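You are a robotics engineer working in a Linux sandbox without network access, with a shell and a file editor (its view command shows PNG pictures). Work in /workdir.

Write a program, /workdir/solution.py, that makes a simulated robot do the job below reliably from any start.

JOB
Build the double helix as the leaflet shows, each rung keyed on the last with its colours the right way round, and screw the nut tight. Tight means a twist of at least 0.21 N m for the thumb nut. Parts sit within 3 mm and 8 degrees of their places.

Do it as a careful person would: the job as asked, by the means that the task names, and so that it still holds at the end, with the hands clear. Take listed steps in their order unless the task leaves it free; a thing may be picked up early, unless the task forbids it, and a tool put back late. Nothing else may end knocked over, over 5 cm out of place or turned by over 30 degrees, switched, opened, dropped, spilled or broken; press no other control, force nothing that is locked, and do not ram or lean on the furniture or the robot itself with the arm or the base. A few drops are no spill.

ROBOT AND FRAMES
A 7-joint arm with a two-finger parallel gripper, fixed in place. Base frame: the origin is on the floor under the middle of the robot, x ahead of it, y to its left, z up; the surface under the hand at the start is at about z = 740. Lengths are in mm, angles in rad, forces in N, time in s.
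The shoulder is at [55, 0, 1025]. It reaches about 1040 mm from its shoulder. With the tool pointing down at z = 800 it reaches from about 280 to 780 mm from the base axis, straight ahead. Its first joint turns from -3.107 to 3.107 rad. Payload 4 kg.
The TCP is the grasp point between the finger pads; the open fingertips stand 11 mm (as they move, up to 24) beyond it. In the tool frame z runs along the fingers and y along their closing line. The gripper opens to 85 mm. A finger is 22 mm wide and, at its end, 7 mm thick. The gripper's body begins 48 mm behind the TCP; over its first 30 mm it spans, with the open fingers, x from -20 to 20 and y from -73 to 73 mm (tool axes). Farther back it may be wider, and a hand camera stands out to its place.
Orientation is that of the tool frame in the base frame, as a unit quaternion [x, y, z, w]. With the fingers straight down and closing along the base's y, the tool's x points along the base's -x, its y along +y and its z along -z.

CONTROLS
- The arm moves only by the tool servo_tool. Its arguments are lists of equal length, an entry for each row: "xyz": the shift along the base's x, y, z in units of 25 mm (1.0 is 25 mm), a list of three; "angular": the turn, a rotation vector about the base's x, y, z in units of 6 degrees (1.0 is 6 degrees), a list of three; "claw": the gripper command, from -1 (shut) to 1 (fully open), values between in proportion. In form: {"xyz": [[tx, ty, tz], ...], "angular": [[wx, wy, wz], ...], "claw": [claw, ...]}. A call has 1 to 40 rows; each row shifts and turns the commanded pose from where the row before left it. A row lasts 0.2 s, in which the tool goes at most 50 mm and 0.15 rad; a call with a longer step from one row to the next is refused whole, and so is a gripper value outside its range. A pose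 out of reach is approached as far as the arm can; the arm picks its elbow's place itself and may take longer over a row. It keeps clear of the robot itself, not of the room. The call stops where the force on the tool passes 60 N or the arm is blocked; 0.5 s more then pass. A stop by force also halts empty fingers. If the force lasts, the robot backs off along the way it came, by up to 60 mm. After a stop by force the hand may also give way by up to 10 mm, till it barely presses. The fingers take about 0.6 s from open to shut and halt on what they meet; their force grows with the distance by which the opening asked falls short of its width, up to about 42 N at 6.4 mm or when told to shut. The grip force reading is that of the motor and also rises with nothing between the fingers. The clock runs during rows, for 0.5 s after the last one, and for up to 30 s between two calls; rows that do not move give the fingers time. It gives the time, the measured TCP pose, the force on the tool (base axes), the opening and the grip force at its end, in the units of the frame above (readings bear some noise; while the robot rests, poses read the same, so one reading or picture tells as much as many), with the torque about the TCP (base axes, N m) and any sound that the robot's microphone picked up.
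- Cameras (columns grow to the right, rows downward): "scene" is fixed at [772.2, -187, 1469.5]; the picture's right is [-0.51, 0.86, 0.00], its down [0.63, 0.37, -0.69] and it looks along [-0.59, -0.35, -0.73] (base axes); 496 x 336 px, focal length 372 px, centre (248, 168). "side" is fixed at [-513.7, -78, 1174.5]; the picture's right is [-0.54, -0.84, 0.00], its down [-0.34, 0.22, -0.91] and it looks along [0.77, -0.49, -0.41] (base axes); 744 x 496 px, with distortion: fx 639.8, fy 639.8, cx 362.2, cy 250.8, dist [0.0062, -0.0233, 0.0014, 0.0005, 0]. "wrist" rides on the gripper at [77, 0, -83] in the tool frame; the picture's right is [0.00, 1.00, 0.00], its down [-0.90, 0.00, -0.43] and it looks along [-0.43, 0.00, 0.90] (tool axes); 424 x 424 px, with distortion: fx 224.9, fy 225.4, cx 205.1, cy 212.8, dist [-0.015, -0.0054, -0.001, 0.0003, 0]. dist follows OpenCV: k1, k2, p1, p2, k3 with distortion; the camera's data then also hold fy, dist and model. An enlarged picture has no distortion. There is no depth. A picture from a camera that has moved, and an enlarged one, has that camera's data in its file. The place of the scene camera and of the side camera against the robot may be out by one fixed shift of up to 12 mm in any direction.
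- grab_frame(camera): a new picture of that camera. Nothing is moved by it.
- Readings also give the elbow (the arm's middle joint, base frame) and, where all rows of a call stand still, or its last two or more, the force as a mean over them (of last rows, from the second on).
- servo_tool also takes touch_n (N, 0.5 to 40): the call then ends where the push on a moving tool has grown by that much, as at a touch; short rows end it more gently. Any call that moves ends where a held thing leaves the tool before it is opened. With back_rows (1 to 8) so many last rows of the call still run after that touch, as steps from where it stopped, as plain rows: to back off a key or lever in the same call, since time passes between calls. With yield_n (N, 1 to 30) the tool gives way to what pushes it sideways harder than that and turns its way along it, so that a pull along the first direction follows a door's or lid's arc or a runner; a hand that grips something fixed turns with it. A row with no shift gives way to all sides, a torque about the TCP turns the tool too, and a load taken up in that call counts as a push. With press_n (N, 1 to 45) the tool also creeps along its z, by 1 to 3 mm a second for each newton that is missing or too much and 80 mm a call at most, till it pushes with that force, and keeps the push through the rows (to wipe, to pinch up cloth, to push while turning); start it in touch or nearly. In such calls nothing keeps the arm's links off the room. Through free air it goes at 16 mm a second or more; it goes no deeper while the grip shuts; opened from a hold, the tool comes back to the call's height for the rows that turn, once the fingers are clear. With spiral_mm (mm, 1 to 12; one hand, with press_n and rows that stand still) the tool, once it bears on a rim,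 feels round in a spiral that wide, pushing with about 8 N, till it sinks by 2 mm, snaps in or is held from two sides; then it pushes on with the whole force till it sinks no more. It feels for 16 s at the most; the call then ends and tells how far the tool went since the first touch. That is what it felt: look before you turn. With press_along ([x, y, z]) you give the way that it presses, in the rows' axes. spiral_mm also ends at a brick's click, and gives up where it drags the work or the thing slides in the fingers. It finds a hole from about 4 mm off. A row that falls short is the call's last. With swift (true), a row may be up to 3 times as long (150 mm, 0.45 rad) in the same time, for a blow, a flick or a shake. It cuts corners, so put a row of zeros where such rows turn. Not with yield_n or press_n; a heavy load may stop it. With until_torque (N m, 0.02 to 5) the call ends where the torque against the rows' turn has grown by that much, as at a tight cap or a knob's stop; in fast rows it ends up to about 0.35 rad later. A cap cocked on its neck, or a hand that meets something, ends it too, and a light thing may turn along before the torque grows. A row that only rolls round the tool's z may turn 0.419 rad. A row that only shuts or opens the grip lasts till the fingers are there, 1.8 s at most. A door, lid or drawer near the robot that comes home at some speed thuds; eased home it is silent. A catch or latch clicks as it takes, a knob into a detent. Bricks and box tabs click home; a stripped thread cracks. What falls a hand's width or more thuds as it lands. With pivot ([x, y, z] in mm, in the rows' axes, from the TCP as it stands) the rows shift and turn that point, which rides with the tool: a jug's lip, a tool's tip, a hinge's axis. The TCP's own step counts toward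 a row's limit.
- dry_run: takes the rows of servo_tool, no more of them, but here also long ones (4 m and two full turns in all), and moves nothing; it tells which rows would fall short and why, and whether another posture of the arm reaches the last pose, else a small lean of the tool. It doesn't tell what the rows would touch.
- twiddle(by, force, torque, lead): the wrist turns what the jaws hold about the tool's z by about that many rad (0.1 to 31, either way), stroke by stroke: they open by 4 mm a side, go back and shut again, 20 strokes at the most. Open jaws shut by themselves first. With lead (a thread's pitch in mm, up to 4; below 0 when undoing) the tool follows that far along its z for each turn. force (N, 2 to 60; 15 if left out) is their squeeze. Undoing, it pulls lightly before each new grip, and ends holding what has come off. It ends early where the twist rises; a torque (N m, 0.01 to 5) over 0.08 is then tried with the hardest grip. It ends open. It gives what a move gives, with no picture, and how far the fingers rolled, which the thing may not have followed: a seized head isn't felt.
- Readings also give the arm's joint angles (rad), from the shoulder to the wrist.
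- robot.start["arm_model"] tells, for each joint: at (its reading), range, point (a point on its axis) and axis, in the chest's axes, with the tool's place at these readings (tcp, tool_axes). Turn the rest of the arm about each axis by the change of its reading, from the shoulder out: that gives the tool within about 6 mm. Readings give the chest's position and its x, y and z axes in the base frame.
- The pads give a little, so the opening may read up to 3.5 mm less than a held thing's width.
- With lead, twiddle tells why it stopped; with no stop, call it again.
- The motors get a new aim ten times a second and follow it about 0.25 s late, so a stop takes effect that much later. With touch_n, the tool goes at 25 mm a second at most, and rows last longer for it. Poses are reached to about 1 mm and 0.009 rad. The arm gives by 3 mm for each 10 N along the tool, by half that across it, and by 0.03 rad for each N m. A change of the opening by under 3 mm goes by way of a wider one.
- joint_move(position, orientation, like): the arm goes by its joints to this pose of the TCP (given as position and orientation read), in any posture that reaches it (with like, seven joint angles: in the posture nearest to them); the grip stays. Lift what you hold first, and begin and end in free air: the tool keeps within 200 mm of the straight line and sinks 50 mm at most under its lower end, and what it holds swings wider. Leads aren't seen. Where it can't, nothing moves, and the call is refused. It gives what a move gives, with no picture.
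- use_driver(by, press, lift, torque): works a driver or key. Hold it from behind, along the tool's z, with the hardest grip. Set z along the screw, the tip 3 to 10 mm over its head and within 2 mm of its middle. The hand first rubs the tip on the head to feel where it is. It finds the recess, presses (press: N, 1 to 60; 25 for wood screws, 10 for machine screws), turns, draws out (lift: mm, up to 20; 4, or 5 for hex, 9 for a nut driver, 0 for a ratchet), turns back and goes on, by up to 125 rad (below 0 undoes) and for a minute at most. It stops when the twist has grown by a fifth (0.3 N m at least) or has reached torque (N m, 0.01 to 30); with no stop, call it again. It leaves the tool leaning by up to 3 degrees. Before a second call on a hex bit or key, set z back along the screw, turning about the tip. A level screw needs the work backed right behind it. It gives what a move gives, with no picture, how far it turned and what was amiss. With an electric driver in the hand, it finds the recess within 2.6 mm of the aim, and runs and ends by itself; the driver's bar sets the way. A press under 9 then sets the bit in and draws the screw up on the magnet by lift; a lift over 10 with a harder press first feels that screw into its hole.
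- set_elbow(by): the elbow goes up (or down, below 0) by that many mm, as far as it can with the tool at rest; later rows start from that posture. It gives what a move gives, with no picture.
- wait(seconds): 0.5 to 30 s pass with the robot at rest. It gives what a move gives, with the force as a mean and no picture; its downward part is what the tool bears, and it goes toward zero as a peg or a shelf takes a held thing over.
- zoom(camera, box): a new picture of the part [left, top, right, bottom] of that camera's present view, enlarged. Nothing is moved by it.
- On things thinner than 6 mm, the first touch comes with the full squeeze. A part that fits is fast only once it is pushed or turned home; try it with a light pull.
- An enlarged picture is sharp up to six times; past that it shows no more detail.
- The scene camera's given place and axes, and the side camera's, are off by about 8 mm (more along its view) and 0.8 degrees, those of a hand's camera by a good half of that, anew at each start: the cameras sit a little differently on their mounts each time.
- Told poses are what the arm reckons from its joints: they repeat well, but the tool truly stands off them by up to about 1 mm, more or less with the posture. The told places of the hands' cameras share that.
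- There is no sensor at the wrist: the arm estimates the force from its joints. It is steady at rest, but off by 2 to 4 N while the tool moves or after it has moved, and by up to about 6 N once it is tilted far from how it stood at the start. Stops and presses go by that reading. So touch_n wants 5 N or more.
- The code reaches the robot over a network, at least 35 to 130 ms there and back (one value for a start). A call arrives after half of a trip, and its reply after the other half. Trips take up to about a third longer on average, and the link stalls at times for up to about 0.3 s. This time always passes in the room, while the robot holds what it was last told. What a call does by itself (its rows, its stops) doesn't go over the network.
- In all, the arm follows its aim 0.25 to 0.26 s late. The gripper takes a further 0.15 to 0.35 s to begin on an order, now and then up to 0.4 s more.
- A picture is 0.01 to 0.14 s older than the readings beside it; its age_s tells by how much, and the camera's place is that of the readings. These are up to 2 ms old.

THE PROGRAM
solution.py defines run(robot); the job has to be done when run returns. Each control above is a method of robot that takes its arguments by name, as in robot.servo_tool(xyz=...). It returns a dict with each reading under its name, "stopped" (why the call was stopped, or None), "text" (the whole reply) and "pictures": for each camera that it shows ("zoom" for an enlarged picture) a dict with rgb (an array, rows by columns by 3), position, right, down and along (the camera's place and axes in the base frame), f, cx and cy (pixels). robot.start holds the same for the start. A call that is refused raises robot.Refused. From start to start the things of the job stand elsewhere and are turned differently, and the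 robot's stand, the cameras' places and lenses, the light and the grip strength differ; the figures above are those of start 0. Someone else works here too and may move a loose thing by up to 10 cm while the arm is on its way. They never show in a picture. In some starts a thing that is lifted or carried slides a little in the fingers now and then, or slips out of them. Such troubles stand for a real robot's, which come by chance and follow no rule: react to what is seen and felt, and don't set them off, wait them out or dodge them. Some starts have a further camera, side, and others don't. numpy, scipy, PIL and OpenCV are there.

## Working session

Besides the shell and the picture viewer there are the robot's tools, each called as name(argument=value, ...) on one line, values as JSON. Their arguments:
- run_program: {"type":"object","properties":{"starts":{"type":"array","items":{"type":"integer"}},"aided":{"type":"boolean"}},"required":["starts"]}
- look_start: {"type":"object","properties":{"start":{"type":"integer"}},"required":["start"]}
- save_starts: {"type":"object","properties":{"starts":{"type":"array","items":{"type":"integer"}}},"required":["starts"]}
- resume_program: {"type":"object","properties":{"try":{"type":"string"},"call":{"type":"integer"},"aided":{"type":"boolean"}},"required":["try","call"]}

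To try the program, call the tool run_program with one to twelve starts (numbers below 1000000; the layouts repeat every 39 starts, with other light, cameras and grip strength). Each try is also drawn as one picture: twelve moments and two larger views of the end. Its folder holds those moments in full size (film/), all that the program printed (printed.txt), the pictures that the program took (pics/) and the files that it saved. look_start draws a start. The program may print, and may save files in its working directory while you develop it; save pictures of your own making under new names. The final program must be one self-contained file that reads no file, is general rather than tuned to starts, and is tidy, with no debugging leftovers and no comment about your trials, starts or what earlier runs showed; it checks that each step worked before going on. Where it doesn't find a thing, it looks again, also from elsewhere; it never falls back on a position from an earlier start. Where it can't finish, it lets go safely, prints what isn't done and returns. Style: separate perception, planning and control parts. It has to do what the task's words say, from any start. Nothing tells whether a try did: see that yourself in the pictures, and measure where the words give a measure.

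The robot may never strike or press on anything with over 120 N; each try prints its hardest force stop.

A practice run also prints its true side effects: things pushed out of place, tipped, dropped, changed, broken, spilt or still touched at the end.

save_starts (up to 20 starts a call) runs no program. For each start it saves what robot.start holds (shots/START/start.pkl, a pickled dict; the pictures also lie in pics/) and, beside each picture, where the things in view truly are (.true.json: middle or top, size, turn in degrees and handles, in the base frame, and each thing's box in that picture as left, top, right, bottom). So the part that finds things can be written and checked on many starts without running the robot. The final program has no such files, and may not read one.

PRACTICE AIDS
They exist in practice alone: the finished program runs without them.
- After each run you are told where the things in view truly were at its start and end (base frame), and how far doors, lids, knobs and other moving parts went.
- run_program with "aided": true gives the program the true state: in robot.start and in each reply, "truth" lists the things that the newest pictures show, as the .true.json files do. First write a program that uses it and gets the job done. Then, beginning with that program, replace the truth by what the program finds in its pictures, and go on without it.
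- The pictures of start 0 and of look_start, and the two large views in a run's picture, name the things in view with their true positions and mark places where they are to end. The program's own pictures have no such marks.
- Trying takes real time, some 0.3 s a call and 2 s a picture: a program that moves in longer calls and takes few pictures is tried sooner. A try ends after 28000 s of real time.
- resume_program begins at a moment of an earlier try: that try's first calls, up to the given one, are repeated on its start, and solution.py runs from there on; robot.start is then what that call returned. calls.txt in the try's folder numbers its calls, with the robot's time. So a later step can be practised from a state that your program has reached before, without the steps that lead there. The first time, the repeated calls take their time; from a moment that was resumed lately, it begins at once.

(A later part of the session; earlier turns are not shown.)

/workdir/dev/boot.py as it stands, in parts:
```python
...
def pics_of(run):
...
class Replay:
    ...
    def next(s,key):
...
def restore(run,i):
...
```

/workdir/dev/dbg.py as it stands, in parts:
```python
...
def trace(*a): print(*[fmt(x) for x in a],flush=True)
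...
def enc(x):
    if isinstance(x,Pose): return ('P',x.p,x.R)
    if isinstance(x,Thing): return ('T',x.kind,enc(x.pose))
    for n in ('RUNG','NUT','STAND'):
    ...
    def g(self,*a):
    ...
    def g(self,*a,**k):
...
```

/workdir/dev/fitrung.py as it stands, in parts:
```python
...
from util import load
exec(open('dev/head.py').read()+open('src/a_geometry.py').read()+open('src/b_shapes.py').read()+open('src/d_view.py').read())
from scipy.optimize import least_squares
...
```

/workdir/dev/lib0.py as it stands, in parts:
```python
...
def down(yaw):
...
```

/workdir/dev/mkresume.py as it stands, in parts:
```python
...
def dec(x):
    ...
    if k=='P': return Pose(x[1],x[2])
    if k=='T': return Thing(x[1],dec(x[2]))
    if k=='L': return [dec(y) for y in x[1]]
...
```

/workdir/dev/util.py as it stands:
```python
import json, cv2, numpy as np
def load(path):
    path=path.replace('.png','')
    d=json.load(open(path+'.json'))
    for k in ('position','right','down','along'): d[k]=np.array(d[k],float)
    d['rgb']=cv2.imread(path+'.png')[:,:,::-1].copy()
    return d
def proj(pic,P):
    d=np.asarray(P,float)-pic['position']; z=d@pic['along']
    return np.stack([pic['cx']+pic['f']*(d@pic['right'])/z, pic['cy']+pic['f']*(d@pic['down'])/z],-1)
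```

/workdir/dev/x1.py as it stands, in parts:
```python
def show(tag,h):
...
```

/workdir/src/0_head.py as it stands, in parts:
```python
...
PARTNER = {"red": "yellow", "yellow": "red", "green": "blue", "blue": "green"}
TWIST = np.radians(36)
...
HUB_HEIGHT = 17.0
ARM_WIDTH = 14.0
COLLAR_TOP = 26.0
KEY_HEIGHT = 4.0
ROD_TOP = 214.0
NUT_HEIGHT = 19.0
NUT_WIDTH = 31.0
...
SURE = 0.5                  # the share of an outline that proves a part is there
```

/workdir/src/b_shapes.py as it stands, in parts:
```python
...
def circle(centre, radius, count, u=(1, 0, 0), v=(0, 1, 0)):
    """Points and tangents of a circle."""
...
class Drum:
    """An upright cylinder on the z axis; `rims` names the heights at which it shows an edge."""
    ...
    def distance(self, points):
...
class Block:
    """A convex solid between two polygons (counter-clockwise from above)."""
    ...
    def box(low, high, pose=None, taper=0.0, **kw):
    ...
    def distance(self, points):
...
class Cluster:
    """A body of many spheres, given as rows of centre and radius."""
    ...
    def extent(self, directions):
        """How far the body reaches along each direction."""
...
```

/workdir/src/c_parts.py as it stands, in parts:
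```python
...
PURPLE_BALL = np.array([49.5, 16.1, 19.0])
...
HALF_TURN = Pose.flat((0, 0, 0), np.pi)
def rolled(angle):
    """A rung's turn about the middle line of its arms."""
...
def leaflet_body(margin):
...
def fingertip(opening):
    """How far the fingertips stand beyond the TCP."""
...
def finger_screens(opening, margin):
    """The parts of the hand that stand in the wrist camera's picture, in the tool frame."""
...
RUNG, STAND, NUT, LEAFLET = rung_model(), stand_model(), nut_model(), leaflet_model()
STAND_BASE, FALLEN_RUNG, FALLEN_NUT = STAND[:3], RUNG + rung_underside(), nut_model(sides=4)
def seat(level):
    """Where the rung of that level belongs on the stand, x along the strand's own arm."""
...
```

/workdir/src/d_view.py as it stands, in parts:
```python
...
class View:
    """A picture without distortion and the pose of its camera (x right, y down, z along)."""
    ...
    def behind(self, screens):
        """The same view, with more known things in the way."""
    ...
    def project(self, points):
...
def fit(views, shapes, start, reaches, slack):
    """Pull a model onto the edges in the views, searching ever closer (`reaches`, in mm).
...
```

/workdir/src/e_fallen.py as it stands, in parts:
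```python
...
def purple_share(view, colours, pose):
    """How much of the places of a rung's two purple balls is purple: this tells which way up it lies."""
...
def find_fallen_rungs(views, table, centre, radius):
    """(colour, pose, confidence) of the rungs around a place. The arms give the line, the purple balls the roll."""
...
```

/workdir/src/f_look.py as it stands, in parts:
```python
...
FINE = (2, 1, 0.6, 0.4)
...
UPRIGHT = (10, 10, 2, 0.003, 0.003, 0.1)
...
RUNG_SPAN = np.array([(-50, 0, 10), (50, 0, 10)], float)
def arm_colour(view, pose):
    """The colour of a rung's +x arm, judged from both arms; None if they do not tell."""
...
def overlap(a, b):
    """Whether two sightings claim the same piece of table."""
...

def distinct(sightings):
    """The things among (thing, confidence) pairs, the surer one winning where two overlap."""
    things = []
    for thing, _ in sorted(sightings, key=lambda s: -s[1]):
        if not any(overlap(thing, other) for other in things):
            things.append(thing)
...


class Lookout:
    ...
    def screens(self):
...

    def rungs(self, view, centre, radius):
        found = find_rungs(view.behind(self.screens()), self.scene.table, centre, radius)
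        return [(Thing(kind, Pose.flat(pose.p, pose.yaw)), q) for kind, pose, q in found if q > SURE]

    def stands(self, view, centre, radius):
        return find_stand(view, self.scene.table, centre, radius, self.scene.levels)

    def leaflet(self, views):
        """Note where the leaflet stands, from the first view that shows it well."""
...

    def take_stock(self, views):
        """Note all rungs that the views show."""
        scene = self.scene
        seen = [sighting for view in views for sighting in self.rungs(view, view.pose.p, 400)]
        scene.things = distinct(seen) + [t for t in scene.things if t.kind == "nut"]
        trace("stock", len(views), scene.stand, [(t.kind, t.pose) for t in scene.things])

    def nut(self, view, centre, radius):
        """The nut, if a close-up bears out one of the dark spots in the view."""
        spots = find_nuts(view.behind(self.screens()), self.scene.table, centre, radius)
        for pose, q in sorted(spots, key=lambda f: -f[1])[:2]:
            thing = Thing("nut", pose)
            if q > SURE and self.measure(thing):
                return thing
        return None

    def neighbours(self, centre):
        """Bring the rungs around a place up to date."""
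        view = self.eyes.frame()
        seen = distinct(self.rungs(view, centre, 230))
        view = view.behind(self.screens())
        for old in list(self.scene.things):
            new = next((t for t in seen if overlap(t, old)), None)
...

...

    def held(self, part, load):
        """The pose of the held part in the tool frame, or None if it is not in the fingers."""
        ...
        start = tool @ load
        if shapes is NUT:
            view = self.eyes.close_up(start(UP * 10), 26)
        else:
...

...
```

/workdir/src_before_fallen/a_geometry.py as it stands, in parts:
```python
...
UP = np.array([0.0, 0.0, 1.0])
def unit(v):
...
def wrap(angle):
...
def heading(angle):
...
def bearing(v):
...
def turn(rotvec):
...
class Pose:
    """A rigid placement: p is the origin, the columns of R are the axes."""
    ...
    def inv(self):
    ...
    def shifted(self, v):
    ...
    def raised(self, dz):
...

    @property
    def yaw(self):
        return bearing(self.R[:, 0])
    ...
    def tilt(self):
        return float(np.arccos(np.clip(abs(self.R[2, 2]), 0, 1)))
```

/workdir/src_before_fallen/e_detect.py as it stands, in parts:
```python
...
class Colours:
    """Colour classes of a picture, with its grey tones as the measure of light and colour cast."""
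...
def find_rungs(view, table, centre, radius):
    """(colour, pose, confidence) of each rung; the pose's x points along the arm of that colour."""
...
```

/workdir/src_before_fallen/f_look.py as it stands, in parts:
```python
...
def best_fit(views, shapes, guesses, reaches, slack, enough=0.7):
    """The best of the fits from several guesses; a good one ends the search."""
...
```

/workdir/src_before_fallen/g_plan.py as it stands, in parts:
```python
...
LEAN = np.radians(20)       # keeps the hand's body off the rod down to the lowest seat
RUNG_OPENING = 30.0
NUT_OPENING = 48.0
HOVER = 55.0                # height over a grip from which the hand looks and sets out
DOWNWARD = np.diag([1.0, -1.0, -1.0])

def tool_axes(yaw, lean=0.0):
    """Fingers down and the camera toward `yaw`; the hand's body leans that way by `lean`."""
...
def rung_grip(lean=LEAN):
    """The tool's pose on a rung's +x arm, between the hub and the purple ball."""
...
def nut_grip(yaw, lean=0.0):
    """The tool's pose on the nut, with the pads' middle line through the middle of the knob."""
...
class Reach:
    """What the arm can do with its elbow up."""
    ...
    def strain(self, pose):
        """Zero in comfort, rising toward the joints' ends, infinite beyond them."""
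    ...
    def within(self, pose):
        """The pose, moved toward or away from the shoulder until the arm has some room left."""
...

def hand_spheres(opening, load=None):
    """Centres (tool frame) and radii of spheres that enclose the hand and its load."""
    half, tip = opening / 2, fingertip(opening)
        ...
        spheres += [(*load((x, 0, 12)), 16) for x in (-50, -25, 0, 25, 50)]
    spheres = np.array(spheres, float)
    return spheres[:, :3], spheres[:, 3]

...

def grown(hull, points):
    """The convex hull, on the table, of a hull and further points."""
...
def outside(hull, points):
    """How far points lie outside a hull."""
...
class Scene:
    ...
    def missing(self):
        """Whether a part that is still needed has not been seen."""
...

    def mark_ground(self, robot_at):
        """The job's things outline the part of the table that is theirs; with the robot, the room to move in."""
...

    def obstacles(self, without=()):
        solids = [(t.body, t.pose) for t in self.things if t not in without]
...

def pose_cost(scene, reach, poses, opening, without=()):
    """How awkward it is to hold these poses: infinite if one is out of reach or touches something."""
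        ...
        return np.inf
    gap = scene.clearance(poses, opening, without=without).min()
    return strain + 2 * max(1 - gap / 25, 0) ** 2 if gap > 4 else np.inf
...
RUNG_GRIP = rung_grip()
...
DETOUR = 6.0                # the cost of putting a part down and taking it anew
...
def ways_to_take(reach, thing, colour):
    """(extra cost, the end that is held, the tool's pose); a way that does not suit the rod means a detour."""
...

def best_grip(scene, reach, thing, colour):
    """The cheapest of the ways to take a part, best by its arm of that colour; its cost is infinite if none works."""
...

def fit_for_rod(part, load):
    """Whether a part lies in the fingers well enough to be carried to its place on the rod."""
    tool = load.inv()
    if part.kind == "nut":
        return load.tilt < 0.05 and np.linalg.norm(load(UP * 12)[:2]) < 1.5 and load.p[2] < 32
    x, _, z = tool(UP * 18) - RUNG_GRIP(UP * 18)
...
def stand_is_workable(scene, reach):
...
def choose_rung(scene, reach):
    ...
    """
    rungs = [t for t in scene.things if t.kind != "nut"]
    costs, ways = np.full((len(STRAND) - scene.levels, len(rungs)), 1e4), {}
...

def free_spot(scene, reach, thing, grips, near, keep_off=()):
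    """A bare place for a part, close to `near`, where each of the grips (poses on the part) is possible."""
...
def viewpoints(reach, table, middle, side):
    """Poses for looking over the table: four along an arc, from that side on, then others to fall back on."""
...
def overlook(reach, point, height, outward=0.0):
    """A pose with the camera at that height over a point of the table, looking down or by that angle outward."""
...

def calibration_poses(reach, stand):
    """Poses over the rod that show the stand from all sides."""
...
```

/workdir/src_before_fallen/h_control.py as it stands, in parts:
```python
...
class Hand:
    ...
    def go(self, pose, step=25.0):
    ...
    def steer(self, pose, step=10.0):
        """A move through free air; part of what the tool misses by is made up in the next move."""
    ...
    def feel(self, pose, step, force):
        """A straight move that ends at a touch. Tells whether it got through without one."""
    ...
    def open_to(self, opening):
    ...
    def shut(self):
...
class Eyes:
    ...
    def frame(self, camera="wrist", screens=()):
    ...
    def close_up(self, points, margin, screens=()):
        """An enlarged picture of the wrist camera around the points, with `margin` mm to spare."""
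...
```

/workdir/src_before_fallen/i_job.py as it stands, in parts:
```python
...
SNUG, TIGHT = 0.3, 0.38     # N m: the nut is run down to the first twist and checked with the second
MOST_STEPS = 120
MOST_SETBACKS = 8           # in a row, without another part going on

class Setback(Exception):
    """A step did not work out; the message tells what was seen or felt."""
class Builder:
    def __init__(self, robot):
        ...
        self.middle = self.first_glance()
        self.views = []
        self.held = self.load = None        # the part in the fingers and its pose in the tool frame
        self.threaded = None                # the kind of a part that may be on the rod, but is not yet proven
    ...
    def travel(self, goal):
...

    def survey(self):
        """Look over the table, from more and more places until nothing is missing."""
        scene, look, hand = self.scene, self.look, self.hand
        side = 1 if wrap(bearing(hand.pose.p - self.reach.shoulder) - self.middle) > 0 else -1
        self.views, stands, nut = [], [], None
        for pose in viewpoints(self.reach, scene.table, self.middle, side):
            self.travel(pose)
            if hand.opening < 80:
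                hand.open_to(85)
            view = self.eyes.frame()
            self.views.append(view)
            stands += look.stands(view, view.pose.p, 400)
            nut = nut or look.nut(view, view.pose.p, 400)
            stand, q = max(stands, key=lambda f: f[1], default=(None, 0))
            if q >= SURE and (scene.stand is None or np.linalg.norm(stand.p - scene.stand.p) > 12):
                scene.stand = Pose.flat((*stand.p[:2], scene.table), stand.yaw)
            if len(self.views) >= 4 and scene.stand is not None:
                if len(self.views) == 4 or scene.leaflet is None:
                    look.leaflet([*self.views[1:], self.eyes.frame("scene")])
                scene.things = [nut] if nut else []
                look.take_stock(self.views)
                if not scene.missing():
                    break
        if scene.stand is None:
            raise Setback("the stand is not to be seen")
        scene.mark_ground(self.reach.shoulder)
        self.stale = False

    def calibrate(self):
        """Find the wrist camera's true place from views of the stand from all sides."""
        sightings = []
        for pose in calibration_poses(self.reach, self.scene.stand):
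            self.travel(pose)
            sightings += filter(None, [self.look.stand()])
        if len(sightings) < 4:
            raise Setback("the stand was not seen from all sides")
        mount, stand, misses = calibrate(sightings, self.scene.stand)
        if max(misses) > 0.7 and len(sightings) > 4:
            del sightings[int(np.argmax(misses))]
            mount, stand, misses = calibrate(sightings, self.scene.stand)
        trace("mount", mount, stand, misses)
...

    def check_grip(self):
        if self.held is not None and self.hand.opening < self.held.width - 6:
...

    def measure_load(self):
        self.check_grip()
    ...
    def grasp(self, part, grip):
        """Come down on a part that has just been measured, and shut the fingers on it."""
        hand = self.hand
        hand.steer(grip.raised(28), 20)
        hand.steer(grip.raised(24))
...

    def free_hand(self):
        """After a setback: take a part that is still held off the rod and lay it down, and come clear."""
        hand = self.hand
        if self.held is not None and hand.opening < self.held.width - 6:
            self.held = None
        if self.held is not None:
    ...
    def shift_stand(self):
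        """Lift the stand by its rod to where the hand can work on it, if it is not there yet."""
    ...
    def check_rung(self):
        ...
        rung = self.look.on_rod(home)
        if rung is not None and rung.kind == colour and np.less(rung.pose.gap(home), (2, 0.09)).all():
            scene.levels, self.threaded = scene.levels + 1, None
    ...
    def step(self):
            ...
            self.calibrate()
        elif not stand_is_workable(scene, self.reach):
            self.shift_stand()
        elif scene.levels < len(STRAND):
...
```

```bash
cd /workdir && cat > dev/ed.py <<'E'
def sub(f,a,b):
    f='/workdir/src/'+f; s=open(f).read(); assert s.count(a)==1,(f,s.count(a),a); open(f,'w').write(s.replace(a,b))
def between(f,a,b,new):
    f='/workdir/src/'+f; s=open(f).read(); assert s.count(a)==1,(f,s.count(a),a); i=s.index(a); j=s.index(b,i+len(a)) if b else len(s); open(f,'w').write(s[:i]+new+s[j:])
E
cd dev && python3 - <<'E'
from ed import *
P='g_plan.py'
sub(P,'''def hand_spheres(opening, load=None):
    """Centres (tool frame) and radii of spheres that enclose the hand and its load."""''','''def hand_body(opening, load=None):
    """Spheres that enclose the hand and its load, in the tool frame."""''')
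between(P,'''    spheres = np.array(spheres, float)
    return spheres[:, :3], spheres[:, 3]''','def grown(','''    return Cluster(spheres)


def rung_body():
    spheres = [(*(11 * heading(i * np.pi / 6) + UP * z), 3) for i in range(12) for z in (3, 14)]
    for end in (Pose(), HALF_TURN):
        spheres += [(*end((x, 0, 10.5)), 7.5) for x in (6, 20, 30, 40, 50)]
        spheres += [(*end(PURPLE_BALL), 6), (*end((46, 21.5, 22)), 3.5), (*end(8.5 * heading(TWIST) + UP * 16), 5)]
    return Cluster(spheres)


RUNG_BODY, RUNG_BOX = rung_body(), Block.box((-58, -22, 0), (58, 22, 25))
NUT_BODY = Cluster([(*(r * heading(i * np.pi / 6) + UP * z), 3) for i in range(12) for r, z in ((8.5, 3), (13, 8), (13, 16))]
                   + [(0, 0, 9.5, 9.5)])
LEAFLET_BODY = leaflet_body(5)


class Thing:
    """A loose part: the nut, or a rung, whose kind is the colour of its +x arm.

    A part counts as fallen unless it lies upright and flat on the table.
    """

    def __init__(self, kind, pose, fallen=False):
        self.kind, self.pose, self.fallen = kind, pose, fallen
        if kind == "nut":
            self.name, self.ends, self.model = "nut", ["nut"], FALLEN_NUT if fallen else NUT
            self.body, self.bounds, self.spine, self.opening = NUT_BODY, NUT_BODY, [(0, 0, 10)], NUT_OPENING
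        else:
            self.name, self.ends = f"{kind} and {PARTNER[kind]} rung", [kind, PARTNER[kind]]
            self.model, self.body, self.bounds = FALLEN_RUNG if fallen else RUNG, RUNG_BODY, RUNG_BOX
            self.spine, self.opening = [(x, 0, 10) for x in range(-44, 45, 22)], 24.0 if fallen else RUNG_OPENING

    @property
    def middle(self):
        return self.pose(UP * 10)

    def by_arm(self, kind):
        """The part's pose with x along the arm of that colour."""
        return self.pose if kind == self.kind else self.pose @ HALF_TURN

    def width(self, load):
        """What the fingers open by when the part lies in them like that."""
        return NUT_WIDTH if self.kind == "nut" else ARM_WIDTH if abs(load.R[1, 1]) > 0.7 else ARM_HEIGHT


''')
sub('0_head.py','ARM_WIDTH = 14.0\n','ARM_WIDTH = 14.0\nARM_HEIGHT = 9.0\n')
between(P,'    def obstacles(self, without=()):','def pose_cost(','''    def obstacles(self, without=(), exact=False):
        """(solid, pose) of the things on the table: their true shapes, or else generous bounds."""
        solids = [(t.body if exact else t.bounds, t.pose) for t in self.things if t not in without]
        if self.leaflet is not None:
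            solids.append((LEAFLET_BODY, self.leaflet))
        if self.stand is not None and "stand" not in without:
            solids += [(drum, self.stand) for drum in (Drum(70, 0, 16.3), Drum(15, 0, 35), Drum(5, 0, ROD_TOP + NUT_HEIGHT))]
            if exact:
                solids += [(RUNG_BODY, self.stand @ seat(level)) for level in range(self.levels)]
            elif self.levels:
                solids.append((Drum(59, 0, seat(self.levels).p[2] + 9), self.stand))
        return solids

    def clearance(self, poses, opening, load=None, without=(), exact=False):
        """The least gap between the hand, at each of the poses, and the table with the things on it."""
        body = hand_body(opening, load)
        points, radii = np.vstack([pose(body.centres) for pose in poses]), np.tile(body.radii, len(poses))
        heights = points[:, 2] - radii - self.table
        gaps = np.full(len(points), 200.0) if "table" in without else heights
        for solid, place in self.obstacles(without, exact):
            gaps = np.minimum(gaps, solid.distance(place.inv()(points)) - radii)
        if self.ground is not None:
            gaps = np.where(heights < 270, np.minimum(gaps, 150 - outside(self.ground, points) - radii), gaps)
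        return gaps.reshape(len(poses), -1).min(1)


''')
sub(P,'gap = scene.clearance(poses, opening, without=without).min()','gap = scene.clearance(poses, opening, without=(*without, "table")).min()')
between(P,'def best_grip(scene, reach, thing, colour):','def fit_for_rod','''def short_of(thing, grip, distance):
    """A pose on the hand's way to a grip: from above, or along the fingers for a fallen part."""
    return grip.shifted(distance * (-grip.R[:, 2] if thing.fallen else UP))


def awkward_cost(scene, reach, thing, grip):
    """The cost of a grip that may come very close to the table and to other things."""
    poses = [short_of(thing, grip, d) for d in (0, 12, 30)] + [reach.within(short_of(thing, grip, HOVER))]
    gap = scene.clearance(poses, thing.opening, without=(thing,), exact=True).min()
    return max(reach.strain(pose) for pose in poses) + max(1 - gap / 6, 0) if gap > 0 else np.inf


def awkward_ways(thing):
    """Ways to take a fallen or hemmed-in part from any side; the cheapest lets it be set down the most upright."""
    if thing.kind == "nut":
        holds = [Pose(UP * 12, tool_axes(flat, lean)) @ Pose(UP * (beyond - fingertip(NUT_WIDTH)))
                 for flat in np.radians(np.arange(15, 180, 30)) for lean in np.radians(np.arange(0, 360, 15))
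                 for beyond in (6, 0)]
    else:
        holds = [rung_grip(lean) for lean in (LEAN, 0, -LEAN)]
        holds += [rolled(np.pi) @ rung_grip(lean) for lean in (0, LEAN, 0.7, 0.85, 1.0)]
        holds += [rolled(side * np.pi / 2) @ rung_grip(lean).shifted((2, 0, 3))
                  for side, lean in ((-1, 0), (1, 0), (1, LEAN), (1, 0.7))]
    ways = []
    for kind, hold, roll in itertools.product(thing.ends, holds, (Pose(), HALF_TURN)):
        grip = thing.by_arm(kind) @ hold @ roll
        if grip.R[2, 2] < -0.45 and abs(grip.R[2, 1]) < 0.75:
            slant = set_down(thing, (hold @ roll).inv()).slant
            ways.append((1.5 * DETOUR + 4 * slant + 0.5 * grip.tilt + 0.02 * hold.p[2] * (kind == "nut"), kind, grip))
    return ways


def set_down(part, load):
    """The pose over a spot in which to let a held part go: as upright as it gets before the hand meets the table.

    From there it drops onto its underside, or at least onto the next side on the way to it.
    """
    leans, sides = (a.ravel() for a in np.meshgrid(np.radians(np.arange(0, 66, 3)), np.radians(np.arange(0, 360, 15))))
    downs = np.vstack([-load.R[:, 2], np.c_[np.sin(leans) * np.cos(sides), np.sin(leans) * np.sin(sides), np.cos(leans)]])
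    ups = -downs @ load.R
    depths = part.body.extent(-ups)
    drops = np.maximum(hand_body(part.width(load) + LETTING_GO).extent(downs) - downs @ load.p - depths, 0)
    slants = np.arccos(np.clip(ups[:, 2], -1, 1))
    best = np.argmin(slants + 0.02 * drops + 10 * (drops > 5) + 10 * (downs[:, 2] < 0.4))
    axes = turn(unit(np.cross(ups[best], UP)) * slants[best])
    axes = turn(-UP * bearing(axes[:, 0])) @ axes
    return Pose(UP * (depths[best] + drops[best]) - axes[:, 2] * (10, 10, 0), axes)


def best_grip(scene, reach, thing, colour):
    """The cheapest of the ways to take a part, best by its arm of that colour; its cost is infinite if none works."""

    def cheapest(ways, cost_of):
        best = (np.inf, None, None)
        for extra, kind, grip in sorted(ways, key=lambda way: way[0]):
            if extra < best[0]:
                best = min(best, (extra + cost_of(scene, reach, thing, grip), kind, grip), key=lambda way: way[0])
        return best

    best = cheapest([] if thing.fallen else ways_to_take(reach, thing, colour), pick_cost)
    return best if np.isfinite(best[0]) else cheapest(awkward_ways(thing), awkward_cost)


''')
sub(P,'''NUT_OPENING = 48.0
''','''NUT_OPENING = 48.0
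LETTING_GO = 7.0            # how far the fingers open where they are close to the table
''')
sub(P,'''rungs = [t for t in scene.things if t.kind != "nut"]''','''rungs = [t for t in scene.things if t.kind != "nut" and not t.fallen]''')
sub(P,'''def calibration_poses(''','''def inspection_poses(scene, reach, place):
    """Poses that show a place of the table from all round."""
    spot = Pose.flat((*place[:2], scene.table), bearing(place - reach.shoulder))
    return [overlook(reach, spot((ahead, aside, 0)), 400)
            for ahead, aside in ((-60, 130), (-60, -130), (90, 0), (70, -190), (70, 190))]


def calibration_poses(''')
sub('a_geometry.py','''        return float(np.arccos(np.clip(abs(self.R[2, 2]), 0, 1)))
''','''        """The angle of the z axis to the vertical, whether it points up or down."""
        return min(self.slant, np.pi - self.slant)

    @property
    def slant(self):
        """The angle of the z axis to straight up."""
        return float(np.arccos(np.clip(self.R[2, 2], -1, 1)))
''')
# ---- lookout
L='f_look.py'
between(L,'    def rungs(self, view, centre, radius):','    def stands(','''    def rungs(self, view, centre, radius):
        """(rung, confidence) of the pairs of arms in a view, taken as rungs that lie upright."""
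        found = find_rungs(view.behind(self.screens()), self.scene.table, centre, radius)
        return [(Thing(kind, Pose.flat(pose.p, pose.yaw)), q) for kind, pose, q in found]

''')
between(L,'    def take_stock(self, views):','    def nut(self','''    def take_stock(self, views):
        """Note all rungs that the views show. Returns the places of arms that fit no upright rung."""
        scene = self.scene
        seen = [sighting for view in views for sighting in self.rungs(view, view.pose.p, 400)]
        sure = distinct(seen)
        scene.things = sure + [t for t in scene.things if t.kind == "nut"]
        trace("stock", len(views), scene.stand, [(t.kind, t.pose) for t in scene.things])
        return [thing.middle for thing in distinct(seen, 0) if thing not in sure]

    def from_all_round(self, views, place):
        """The parts around a place, however they lie, from close-ups taken from different sides."""
        table, things = self.scene.table, []
        found = find_fallen_rungs(views, table, place, 130)
        if not any(t.kind == "nut" and np.linalg.norm(t.middle - place) > 60 for t in self.scene.things):
            found += find_fallen_nut(views, table, place, 130)
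        for kind, pose, q in found:
            trace("all round", kind, q, pose, np.degrees(pose.slant))
            flat = pose.slant < 0.1 and abs(pose.p[2] - table) < 3
            things.append(Thing(kind, Pose.flat(pose.p, pose.yaw) if flat else pose, fallen=not flat))
        return things

''')
between(L,'''        seen = distinct(self.rungs(view, centre, 230))
''','    def held(self','''        fallen = [t for t in self.scene.things if t.fallen]
        seen = [t for t in distinct(self.rungs(view, centre, 230)) if not any(overlap(t, other) for other in fallen)]
        for old in list(self.scene.things):
            new = next((t for t in seen if overlap(t, old)), None)
            if new is not None and new.kind in old.ends:
                old.pose = new.by_arm(old.kind)
                seen.remove(new)
            elif new is not None:
                self.scene.things.remove(old)
        self.scene.things += seen

    def measure(self, thing):
        """Measure a thing on the table in a close-up. Tells whether it is there and lies as it was thought to."""
        nut = thing.kind == "nut"
        view = self.eyes.close_up(thing.pose(UP * 10 if nut else RUNG_SPAN), 30 if nut else 22, self.screens())
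        if thing.fallen:
            thing.pose, q = fit([view], thing.model, thing.pose, (3,) + FINE, (2, 2, 2, 0.03, 0.03, 0.03))
            trace("measure fallen", thing.kind, q, thing.pose)
            return q > SURE - 0.05
        guesses = [thing.pose @ Pose.flat(r * heading(a), 0.17 * nut * k)
                   for k, (r, a) in enumerate([(0, 0)] + [(r, a * np.pi / 3) for r in (5, 10) for a in range(6)])]
        pose, q = best_fit([view], thing.model, guesses, (4, 3) + FINE, UPRIGHT[:5] + (0.3,), 0.8)
        trace("measure", thing.kind, q, thing.pose.inv() @ pose, purple_share(view, Colours(view.rgb), pose))
        if q < (0.68 if nut else 0.6) or abs(pose.p[2] - self.scene.table) > (3 if self.eyes.calibrated else 9):
            return False
        thing.pose = Pose.flat(pose.p, pose.yaw)
        return nut or (arm_colour(view, pose) == thing.kind and purple_share(view, Colours(view.rgb), pose) > 0.3)

''')
sub(L,'        if shapes is NUT:\n','        if part.kind == "nut":\n')
sub(L,'''def distinct(sightings):
    """The things among (thing, confidence) pairs, the surer one winning where two overlap."""
    things = []
    for thing, _ in sorted(sightings, key=lambda s: -s[1]):
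        if not any''','''def distinct(sightings, least=SURE):
    """The things among (thing, confidence) pairs, the surer one winning where two overlap."""
    things = []
    for thing, q in sorted(sightings, key=lambda s: -s[1]):
        if q > least and not any''')
open('/workdir/src/e_fallen.py','a').write('''

def find_fallen_nut(views, table, centre, radius):
    return []
''')
# ---- job
J='i_job.py'
between(J,'    def survey(self):','    def calibrate(self):','''    def survey(self):
        """Look over the table, from more and more places until nothing is missing."""
        scene, look, hand = self.scene, self.look, self.hand
        side = 1 if wrap(bearing(hand.pose.p - self.reach.shoulder) - self.middle) > 0 else -1
        doubtful = self.doubtful + [t.middle for t in scene.things if t.fallen]
        self.views, self.inspected, stands, nut = [], [], [], None
        for pose in viewpoints(self.reach, scene.table, self.middle, side):
            self.travel(pose)
            if hand.opening < 80:
                hand.open_to(85)
            view = self.eyes.frame()
            self.views.append(view)
            stands += look.stands(view, view.pose.p, 400)
            nut = nut or look.nut(view, view.pose.p, 400)
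            stand, q = max(stands, key=lambda f: f[1], default=(None, 0))
            if q >= SURE and (scene.stand is None or np.linalg.norm(stand.p - scene.stand.p) > 12):
                scene.stand = Pose.flat((*stand.p[:2], scene.table), stand.yaw)
            if len(self.views) >= 4 and scene.stand is not None:
                if len(self.views) == 4 or scene.leaflet is None:
                    look.leaflet([*self.views[1:], self.eyes.frame("scene")])
                scene.things = [nut] if nut else []
                unsure = look.take_stock(self.views)
                if self.eyes.calibrated:
                    self.clear_up(doubtful, unsure + [scene.stand.p])
                if not scene.missing():
                    break
        if scene.stand is None:
            raise Setback("the stand is not to be seen")
        scene.mark_ground(self.reach.shoulder)
        self.stale, self.doubtful = False, []

    def clear_up(self, doubtful, unsure):
        """Inspect the places where something went amiss and, while a part is missing, those where it may lie."""
        scene = self.scene
        for place, things in self.inspected:
            scene.correct(place, things)
        for k, place in enumerate(doubtful + unsure):
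            settled = [p for p, _ in self.inspected] + [t.middle for _, things in self.inspected for t in things]
            if (k < len(doubtful) or scene.missing()) and all(np.linalg.norm((p - place)[:2]) > 25 for p in settled):
                self.inspected.append((place, self.inspect(place)))

    def inspect(self, place):
        """Look at a place from all round and note what lies there, whichever way up."""
        scene, views = self.scene, []
        for pose in inspection_poses(scene, self.reach, place):
            self.travel(pose)
            views.append(self.eyes.close_up((*place[:2], scene.table + 15), 110, self.look.screens()))
            if len(views) >= 3:
                things = self.look.from_all_round(views, place)
                scene.correct(place, things)
                if not scene.missing():
                    break
        return things

''')
sub(P,'''    def mark_ground(self''','''    def correct(self, place, things):
        """Let what was found at a closer look take the place of what was thought to be there."""
        self.things = things + [old for old in self.things if np.linalg.norm((old.middle - place)[:2]) > 10 and all(
            np.linalg.norm(old.middle - new.middle) > 15 for new in things)]

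    def mark_ground(self''')
sub(J,'''        self.views = []
        self.held''','''        self.views, self.inspected = [], []  # the last survey's pictures, and its closer looks: (place, things)
        self.doubtful = []                  # places where a part could not be taken
        self.held''')
between(J,'    def check_grip(self):','    def measure_load','''    def lost_hold(self):
        return self.held is not None and self.hand.opening < self.held.width(self.load) - 6

    def check_grip(self):
        if self.lost_hold():
            raise Setback(f"the fingers have closed: the {self.held.name} is out of them")

''')
between(J,'        hand.steer(grip.raised(28), 20)','    def free_hand(self):','''        hand.steer(short_of(part, grip, 28), 20)
        hand.steer(short_of(part, grip, 24))
        if not hand.feel(grip, 6, 10):
            hand.go(short_of(part, hand.aim, 40))
            raise Setback(f"the fingers met something over the {part.name}")
        hand.shut()
        trace("shut", hand)
        load = hand.pose.inv() @ part.pose
        if abs(hand.opening - part.width(load)) > 3.5:
            raise Setback(f"the fingers did not close on the {part.name}")
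        self.held, self.load = part, load

    def take(self, thing, colour):
        """Pick a part up from the table; a rung, if it can be, by its arm of that colour."""
        scene, reach = self.scene, self.reach
        self.hand.open_to(thing.opening)
        self.doubtful = [thing.middle]
        _, kind, grip = best_grip(scene, reach, thing, colour)
        for _ in range(3):
            if grip is None:
                raise Setback(f"there is no way for the hand to take the {thing.name}")
            self.travel(reach.within(short_of(thing, grip, HOVER)))
            self.look.neighbours(thing.pose.p)
            if not self.look.measure(thing):
                raise Setback(f"the {thing.name} is not as it was seen")
            _, kind, grip = best_grip(scene, reach, thing, colour)
            if grip is not None and reach.within(short_of(thing, grip, HOVER)).near(self.hand.pose, 25, 0.3):
                break
        else:
            raise Setback(f"no way of taking the {thing.name} holds at a closer look")
        self.grasp(Thing(kind, thing.by_arm(kind), thing.fallen), grip)
        scene.things, self.doubtful = [t for t in scene.things if t is not thing], []
        self.hand.go(short_of(thing, grip, HOVER if thing.fallen else 30), 10)
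        self.measure_load()

    def put_down(self, colour=None, keep_off=()):
        """Lay the held part on a bare place of the table where it can be taken for the rod, by that arm."""
        hand, part = self.hand, self.held
        again = nut_grip(0) if part.kind == "nut" else part.pose.inv() @ part.by_arm(colour or part.kind) @ RUNG_GRIP
        rest = set_down(part, self.load)
        spot = free_spot(self.scene, self.reach, part, [rest @ self.load.inv(), again], hand.pose.p, keep_off)
        if spot is None:
            raise Setback(f"there is no room to lay the {part.name} down")
        self.travel(self.reach.within(spot.raised(HOVER) @ rest @ self.load.inv()))
        self.load = self.look.held(part, self.load) or self.load
        rest = set_down(part, self.load)
        goal, upright = spot @ rest @ self.load.inv(), rest.slant < 0.1
        hand.steer(goal.raised(35), 25)
        hand.feel(goal.raised(-1.5 * upright), 4, 7)
        trace("put", hand, np.degrees(rest.slant), (spot @ rest).inv() @ hand.pose @ self.load)
        flat = upright and (hand.pose @ self.load).p[2] < self.scene.table + 3
        laid = Thing(part.kind, spot if flat else hand.pose @ self.load, fallen=not flat)
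        hand.open_to(part.opening if upright else part.width(self.load) + LETTING_GO)
        self.scene.things.append(laid)
        self.held, self.stale = None, self.stale or not flat
        hand.go(self.reach.within(short_of(laid, hand.aim, HOVER)), 10 if laid.fallen else 25)

''')
sub(J,'''        if self.held is not None and hand.opening < self.held.width - 6:
            self.held = None''','''        if self.lost_hold():
            self.held = None''')
sub(J,'np.less(rung.pose.gap(home), (2, 0.09)).all()','rung.pose.near(home, 2, 0.09)')
sub('a_geometry.py','''    @property
    def yaw(self):''','''    def near(self, other, distance, angle):
        return bool(np.less(self.gap(other), (distance, angle)).all())

    @property
    def yaw(self):''')
sub(J,'''        elif not stand_is_workable(scene, self.reach):
            self.shift_stand()''','''        elif (fallen := choose_fallen(scene, self.reach)) is not None:
            self.take(fallen, fallen.kind)
            self.put_down()
        elif not stand_is_workable(scene, self.reach):
            self.shift_stand()''')
sub(P,'''def free_spot(''','''def choose_fallen(scene, reach):
    """The fallen part that is easiest to set upright, or None."""
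    costs = {thing: best_grip(scene, reach, thing, thing.kind)[0] for thing in scene.things if thing.fallen}
    return min((thing for thing in costs if np.isfinite(costs[thing])), key=costs.get, default=None)


def free_spot(''')
sub(J,'MOST_STEPS = 120\nMOST_SETBACKS = 8 ','MOST_STEPS = 200\nMOST_SETBACKS = 12')
E
sed -i "s/if isinstance(x,Thing): return ('T',x.kind,enc(x.pose))/if isinstance(x,Thing): return ('T',x.kind,enc(x.pose),x.fallen)/" dbg.py
sed -i "s/return Thing(x\[1\],dec(x\[2\]))/return Thing(x[1],dec(x[2]),*x[3:])/" boot.py mkresume.py state.py
cat > t7.py <<'E'
from boot import *
look,name,args=restore('020_start5',8); sc=look.scene; reach=Reach(pickle.load(open('/workdir/shots/5/start.pkl','rb')))
out=pickle.load(open('/workdir/runs/024_start5/odd.pkl','rb')); fs=pics_of('024')
def dec(x):
    if x[0]=='P': return Pose(x[1],x[2])
    if x[0]=='V': return View(load(fs[x[1]+2]),dec(x[2]),[(finger_screens(x[4],1),dec(x[3]))])
sc.things=[]
unsure=look.take_stock([dec(o[2]) for o in out[-4:]]); print('unsure',np.round(unsure))
for k in range(0,18,3):
    p=np.array(out[k][0]['centre']); sc.correct(p,look.from_all_round([dec(o[2]).behind(look.screens()) for o in out[k:k+3]],p))
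sc.mark_ground(reach.shoulder)
print(len(sc.things))
for t in sc.things:
    t0=time.process_time(); c,kind,g=best_grip(sc,reach,t,t.kind); t1=time.process_time()
    if g is None: trace(t.kind,t.fallen,t.pose,'no grip'); continue
    part=Thing(kind,t.by_arm(kind),t.fallen); ld=g.inv()@part.pose; rest=set_down(part,ld)
    spot=free_spot(sc,reach,part,[rest@ld.inv(),RUNG_GRIP],g.p)
    trace(t.kind,t.fallen,t.middle.round(),round(np.degrees(t.pose.slant)),'cost',c,kind,g,'rest',np.degrees(rest.slant),rest.p,'tool',spot and spot@rest@ld.inv(),t1-t0,time.process_time()-t1)
E
python3 t7.py | grep -v "^all round" | cut -c1-330
```

```text
stock 4 <440.5 -276.0 739.7|0.0 0.0 -117.8> [[red <645.2 -157.8 739.6|0.0 0.0 -43.1>] [red <321.9 -481.8 739.6|0.0 0.0 -165.3>] [green <422.1 -47.1 739.6|0.0 0.0 -43.2>] [red <397.7 -60.1 739.6|0.0 0.0 -32.0>] [red <336.1 -411.2 739.7|0.0 0.0 119.8>] [green <420.5 -185.7 739.6|0.0 0.0 59.4>]]
unsure [[ 494. -146.  750.]
 [ 595. -167.  750.]
 [ 343. -381.  750.]]
10
red False [ 323. -482.  750.] 0 cost 0.00 red <291.0 -489.8 769.0|0.0 20.0 -165.5> rest 0.00 [0. 0. 0.] tool <200.5 -429.0 768.4|0.0 20.0 -90.0> 0.00 0.05
red False <336.0 -411.1 739.5|0.0 0.0 119.2> no grip
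green True <425.8 -189.4 745.6|-23.2 9.2 59.1> no grip
green True [ 496. -148.  754.] 86 cost 11.20 green <476.2 -122.8 779.9|3.7 11.9 131.1> rest 30.00 [ 1.5  -4.77  6.96] tool <553.2 25.6 771.7|60.0 -0.0 17.5> 0.01 0.13
red False [ 646. -158.  750.] 0 cost 6.58 red <665.8 -177.2 766.0|0.0 0.0 -43.8> rest 0.00 [0. 0. 0.] tool <628.5 -36.0 766.1|0.0 0.0 0.0> 0.00 0.05
red True [ 593. -169.  754.] 86 cost 11.69 yellow <604.4 -199.6 768.6|-3.8 8.0 -71.4> rest 30.61 [2.04 4.67 9.99] tool <201.3 -387.7 774.2|-61.9 -12.0 -120.0> 0.02 0.33
green True <351.8 -374.9 753.1|-86.4 -6.4 127.7> no grip
green True <412.2 -302.9 776.7|-9.4 6.7 -90.8> no grip
green False <422.1 -47.1 739.6|0.0 0.0 -43.2> no grip
red False <397.7 -60.1 739.6|0.0 0.0 -32.0> no grip
```

```bash
cd /workdir/dev && cat > t8.py <<'E'
from boot import *
import glob
sn=pickle.load(open('/workdir/runs/022_start7/snaps.pkl','rb')); fs=pics_of('022_start7')
ims=[]
for k in (17,22,23):
    s=sn[k]; i=s['pic']+(k!=17)
    v=View(load(fs[i]),Pose(*s['mount'][1:])); tool=Pose(*s['pose'][1:]); print(fs[i],s['opening'])
    im=cv2.resize(v.rgb[:,:,::-1].astype(np.uint8),None,fx=2,fy=2,interpolation=cv2.INTER_CUBIC)
    if k==17:
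        h=s['opening']/2; tip=fingertip(s['opening'])
        im=cv2.resize(v.rgb[:,:,::-1].astype(np.uint8),None,fx=4,fy=4,interpolation=cv2.INTER_CUBIC)
        for y in (0,7,14,21):
            for z in range(0,60,10):
                u=v.project(tool((11,h+y,tip-z))); cv2.circle(im,tuple(np.round((u+.5)*4).astype(int)),3,(0,0,255),-1)
        im=im[700:1548,400:1248]
    ims.append(im)
cv2.imwrite('a.png',cv2.resize(np.hstack(ims),None,fx=.7,fy=.7,interpolation=cv2.INTER_AREA))
E
python3 t8.py
```

```text
/workdir/runs/022_start7/pics/094_wrist.png 30.1
/workdir/runs/022_start7/pics/113_zoom.png 14.0
/workdir/runs/022_start7/pics/117_zoom.png 14.0
```

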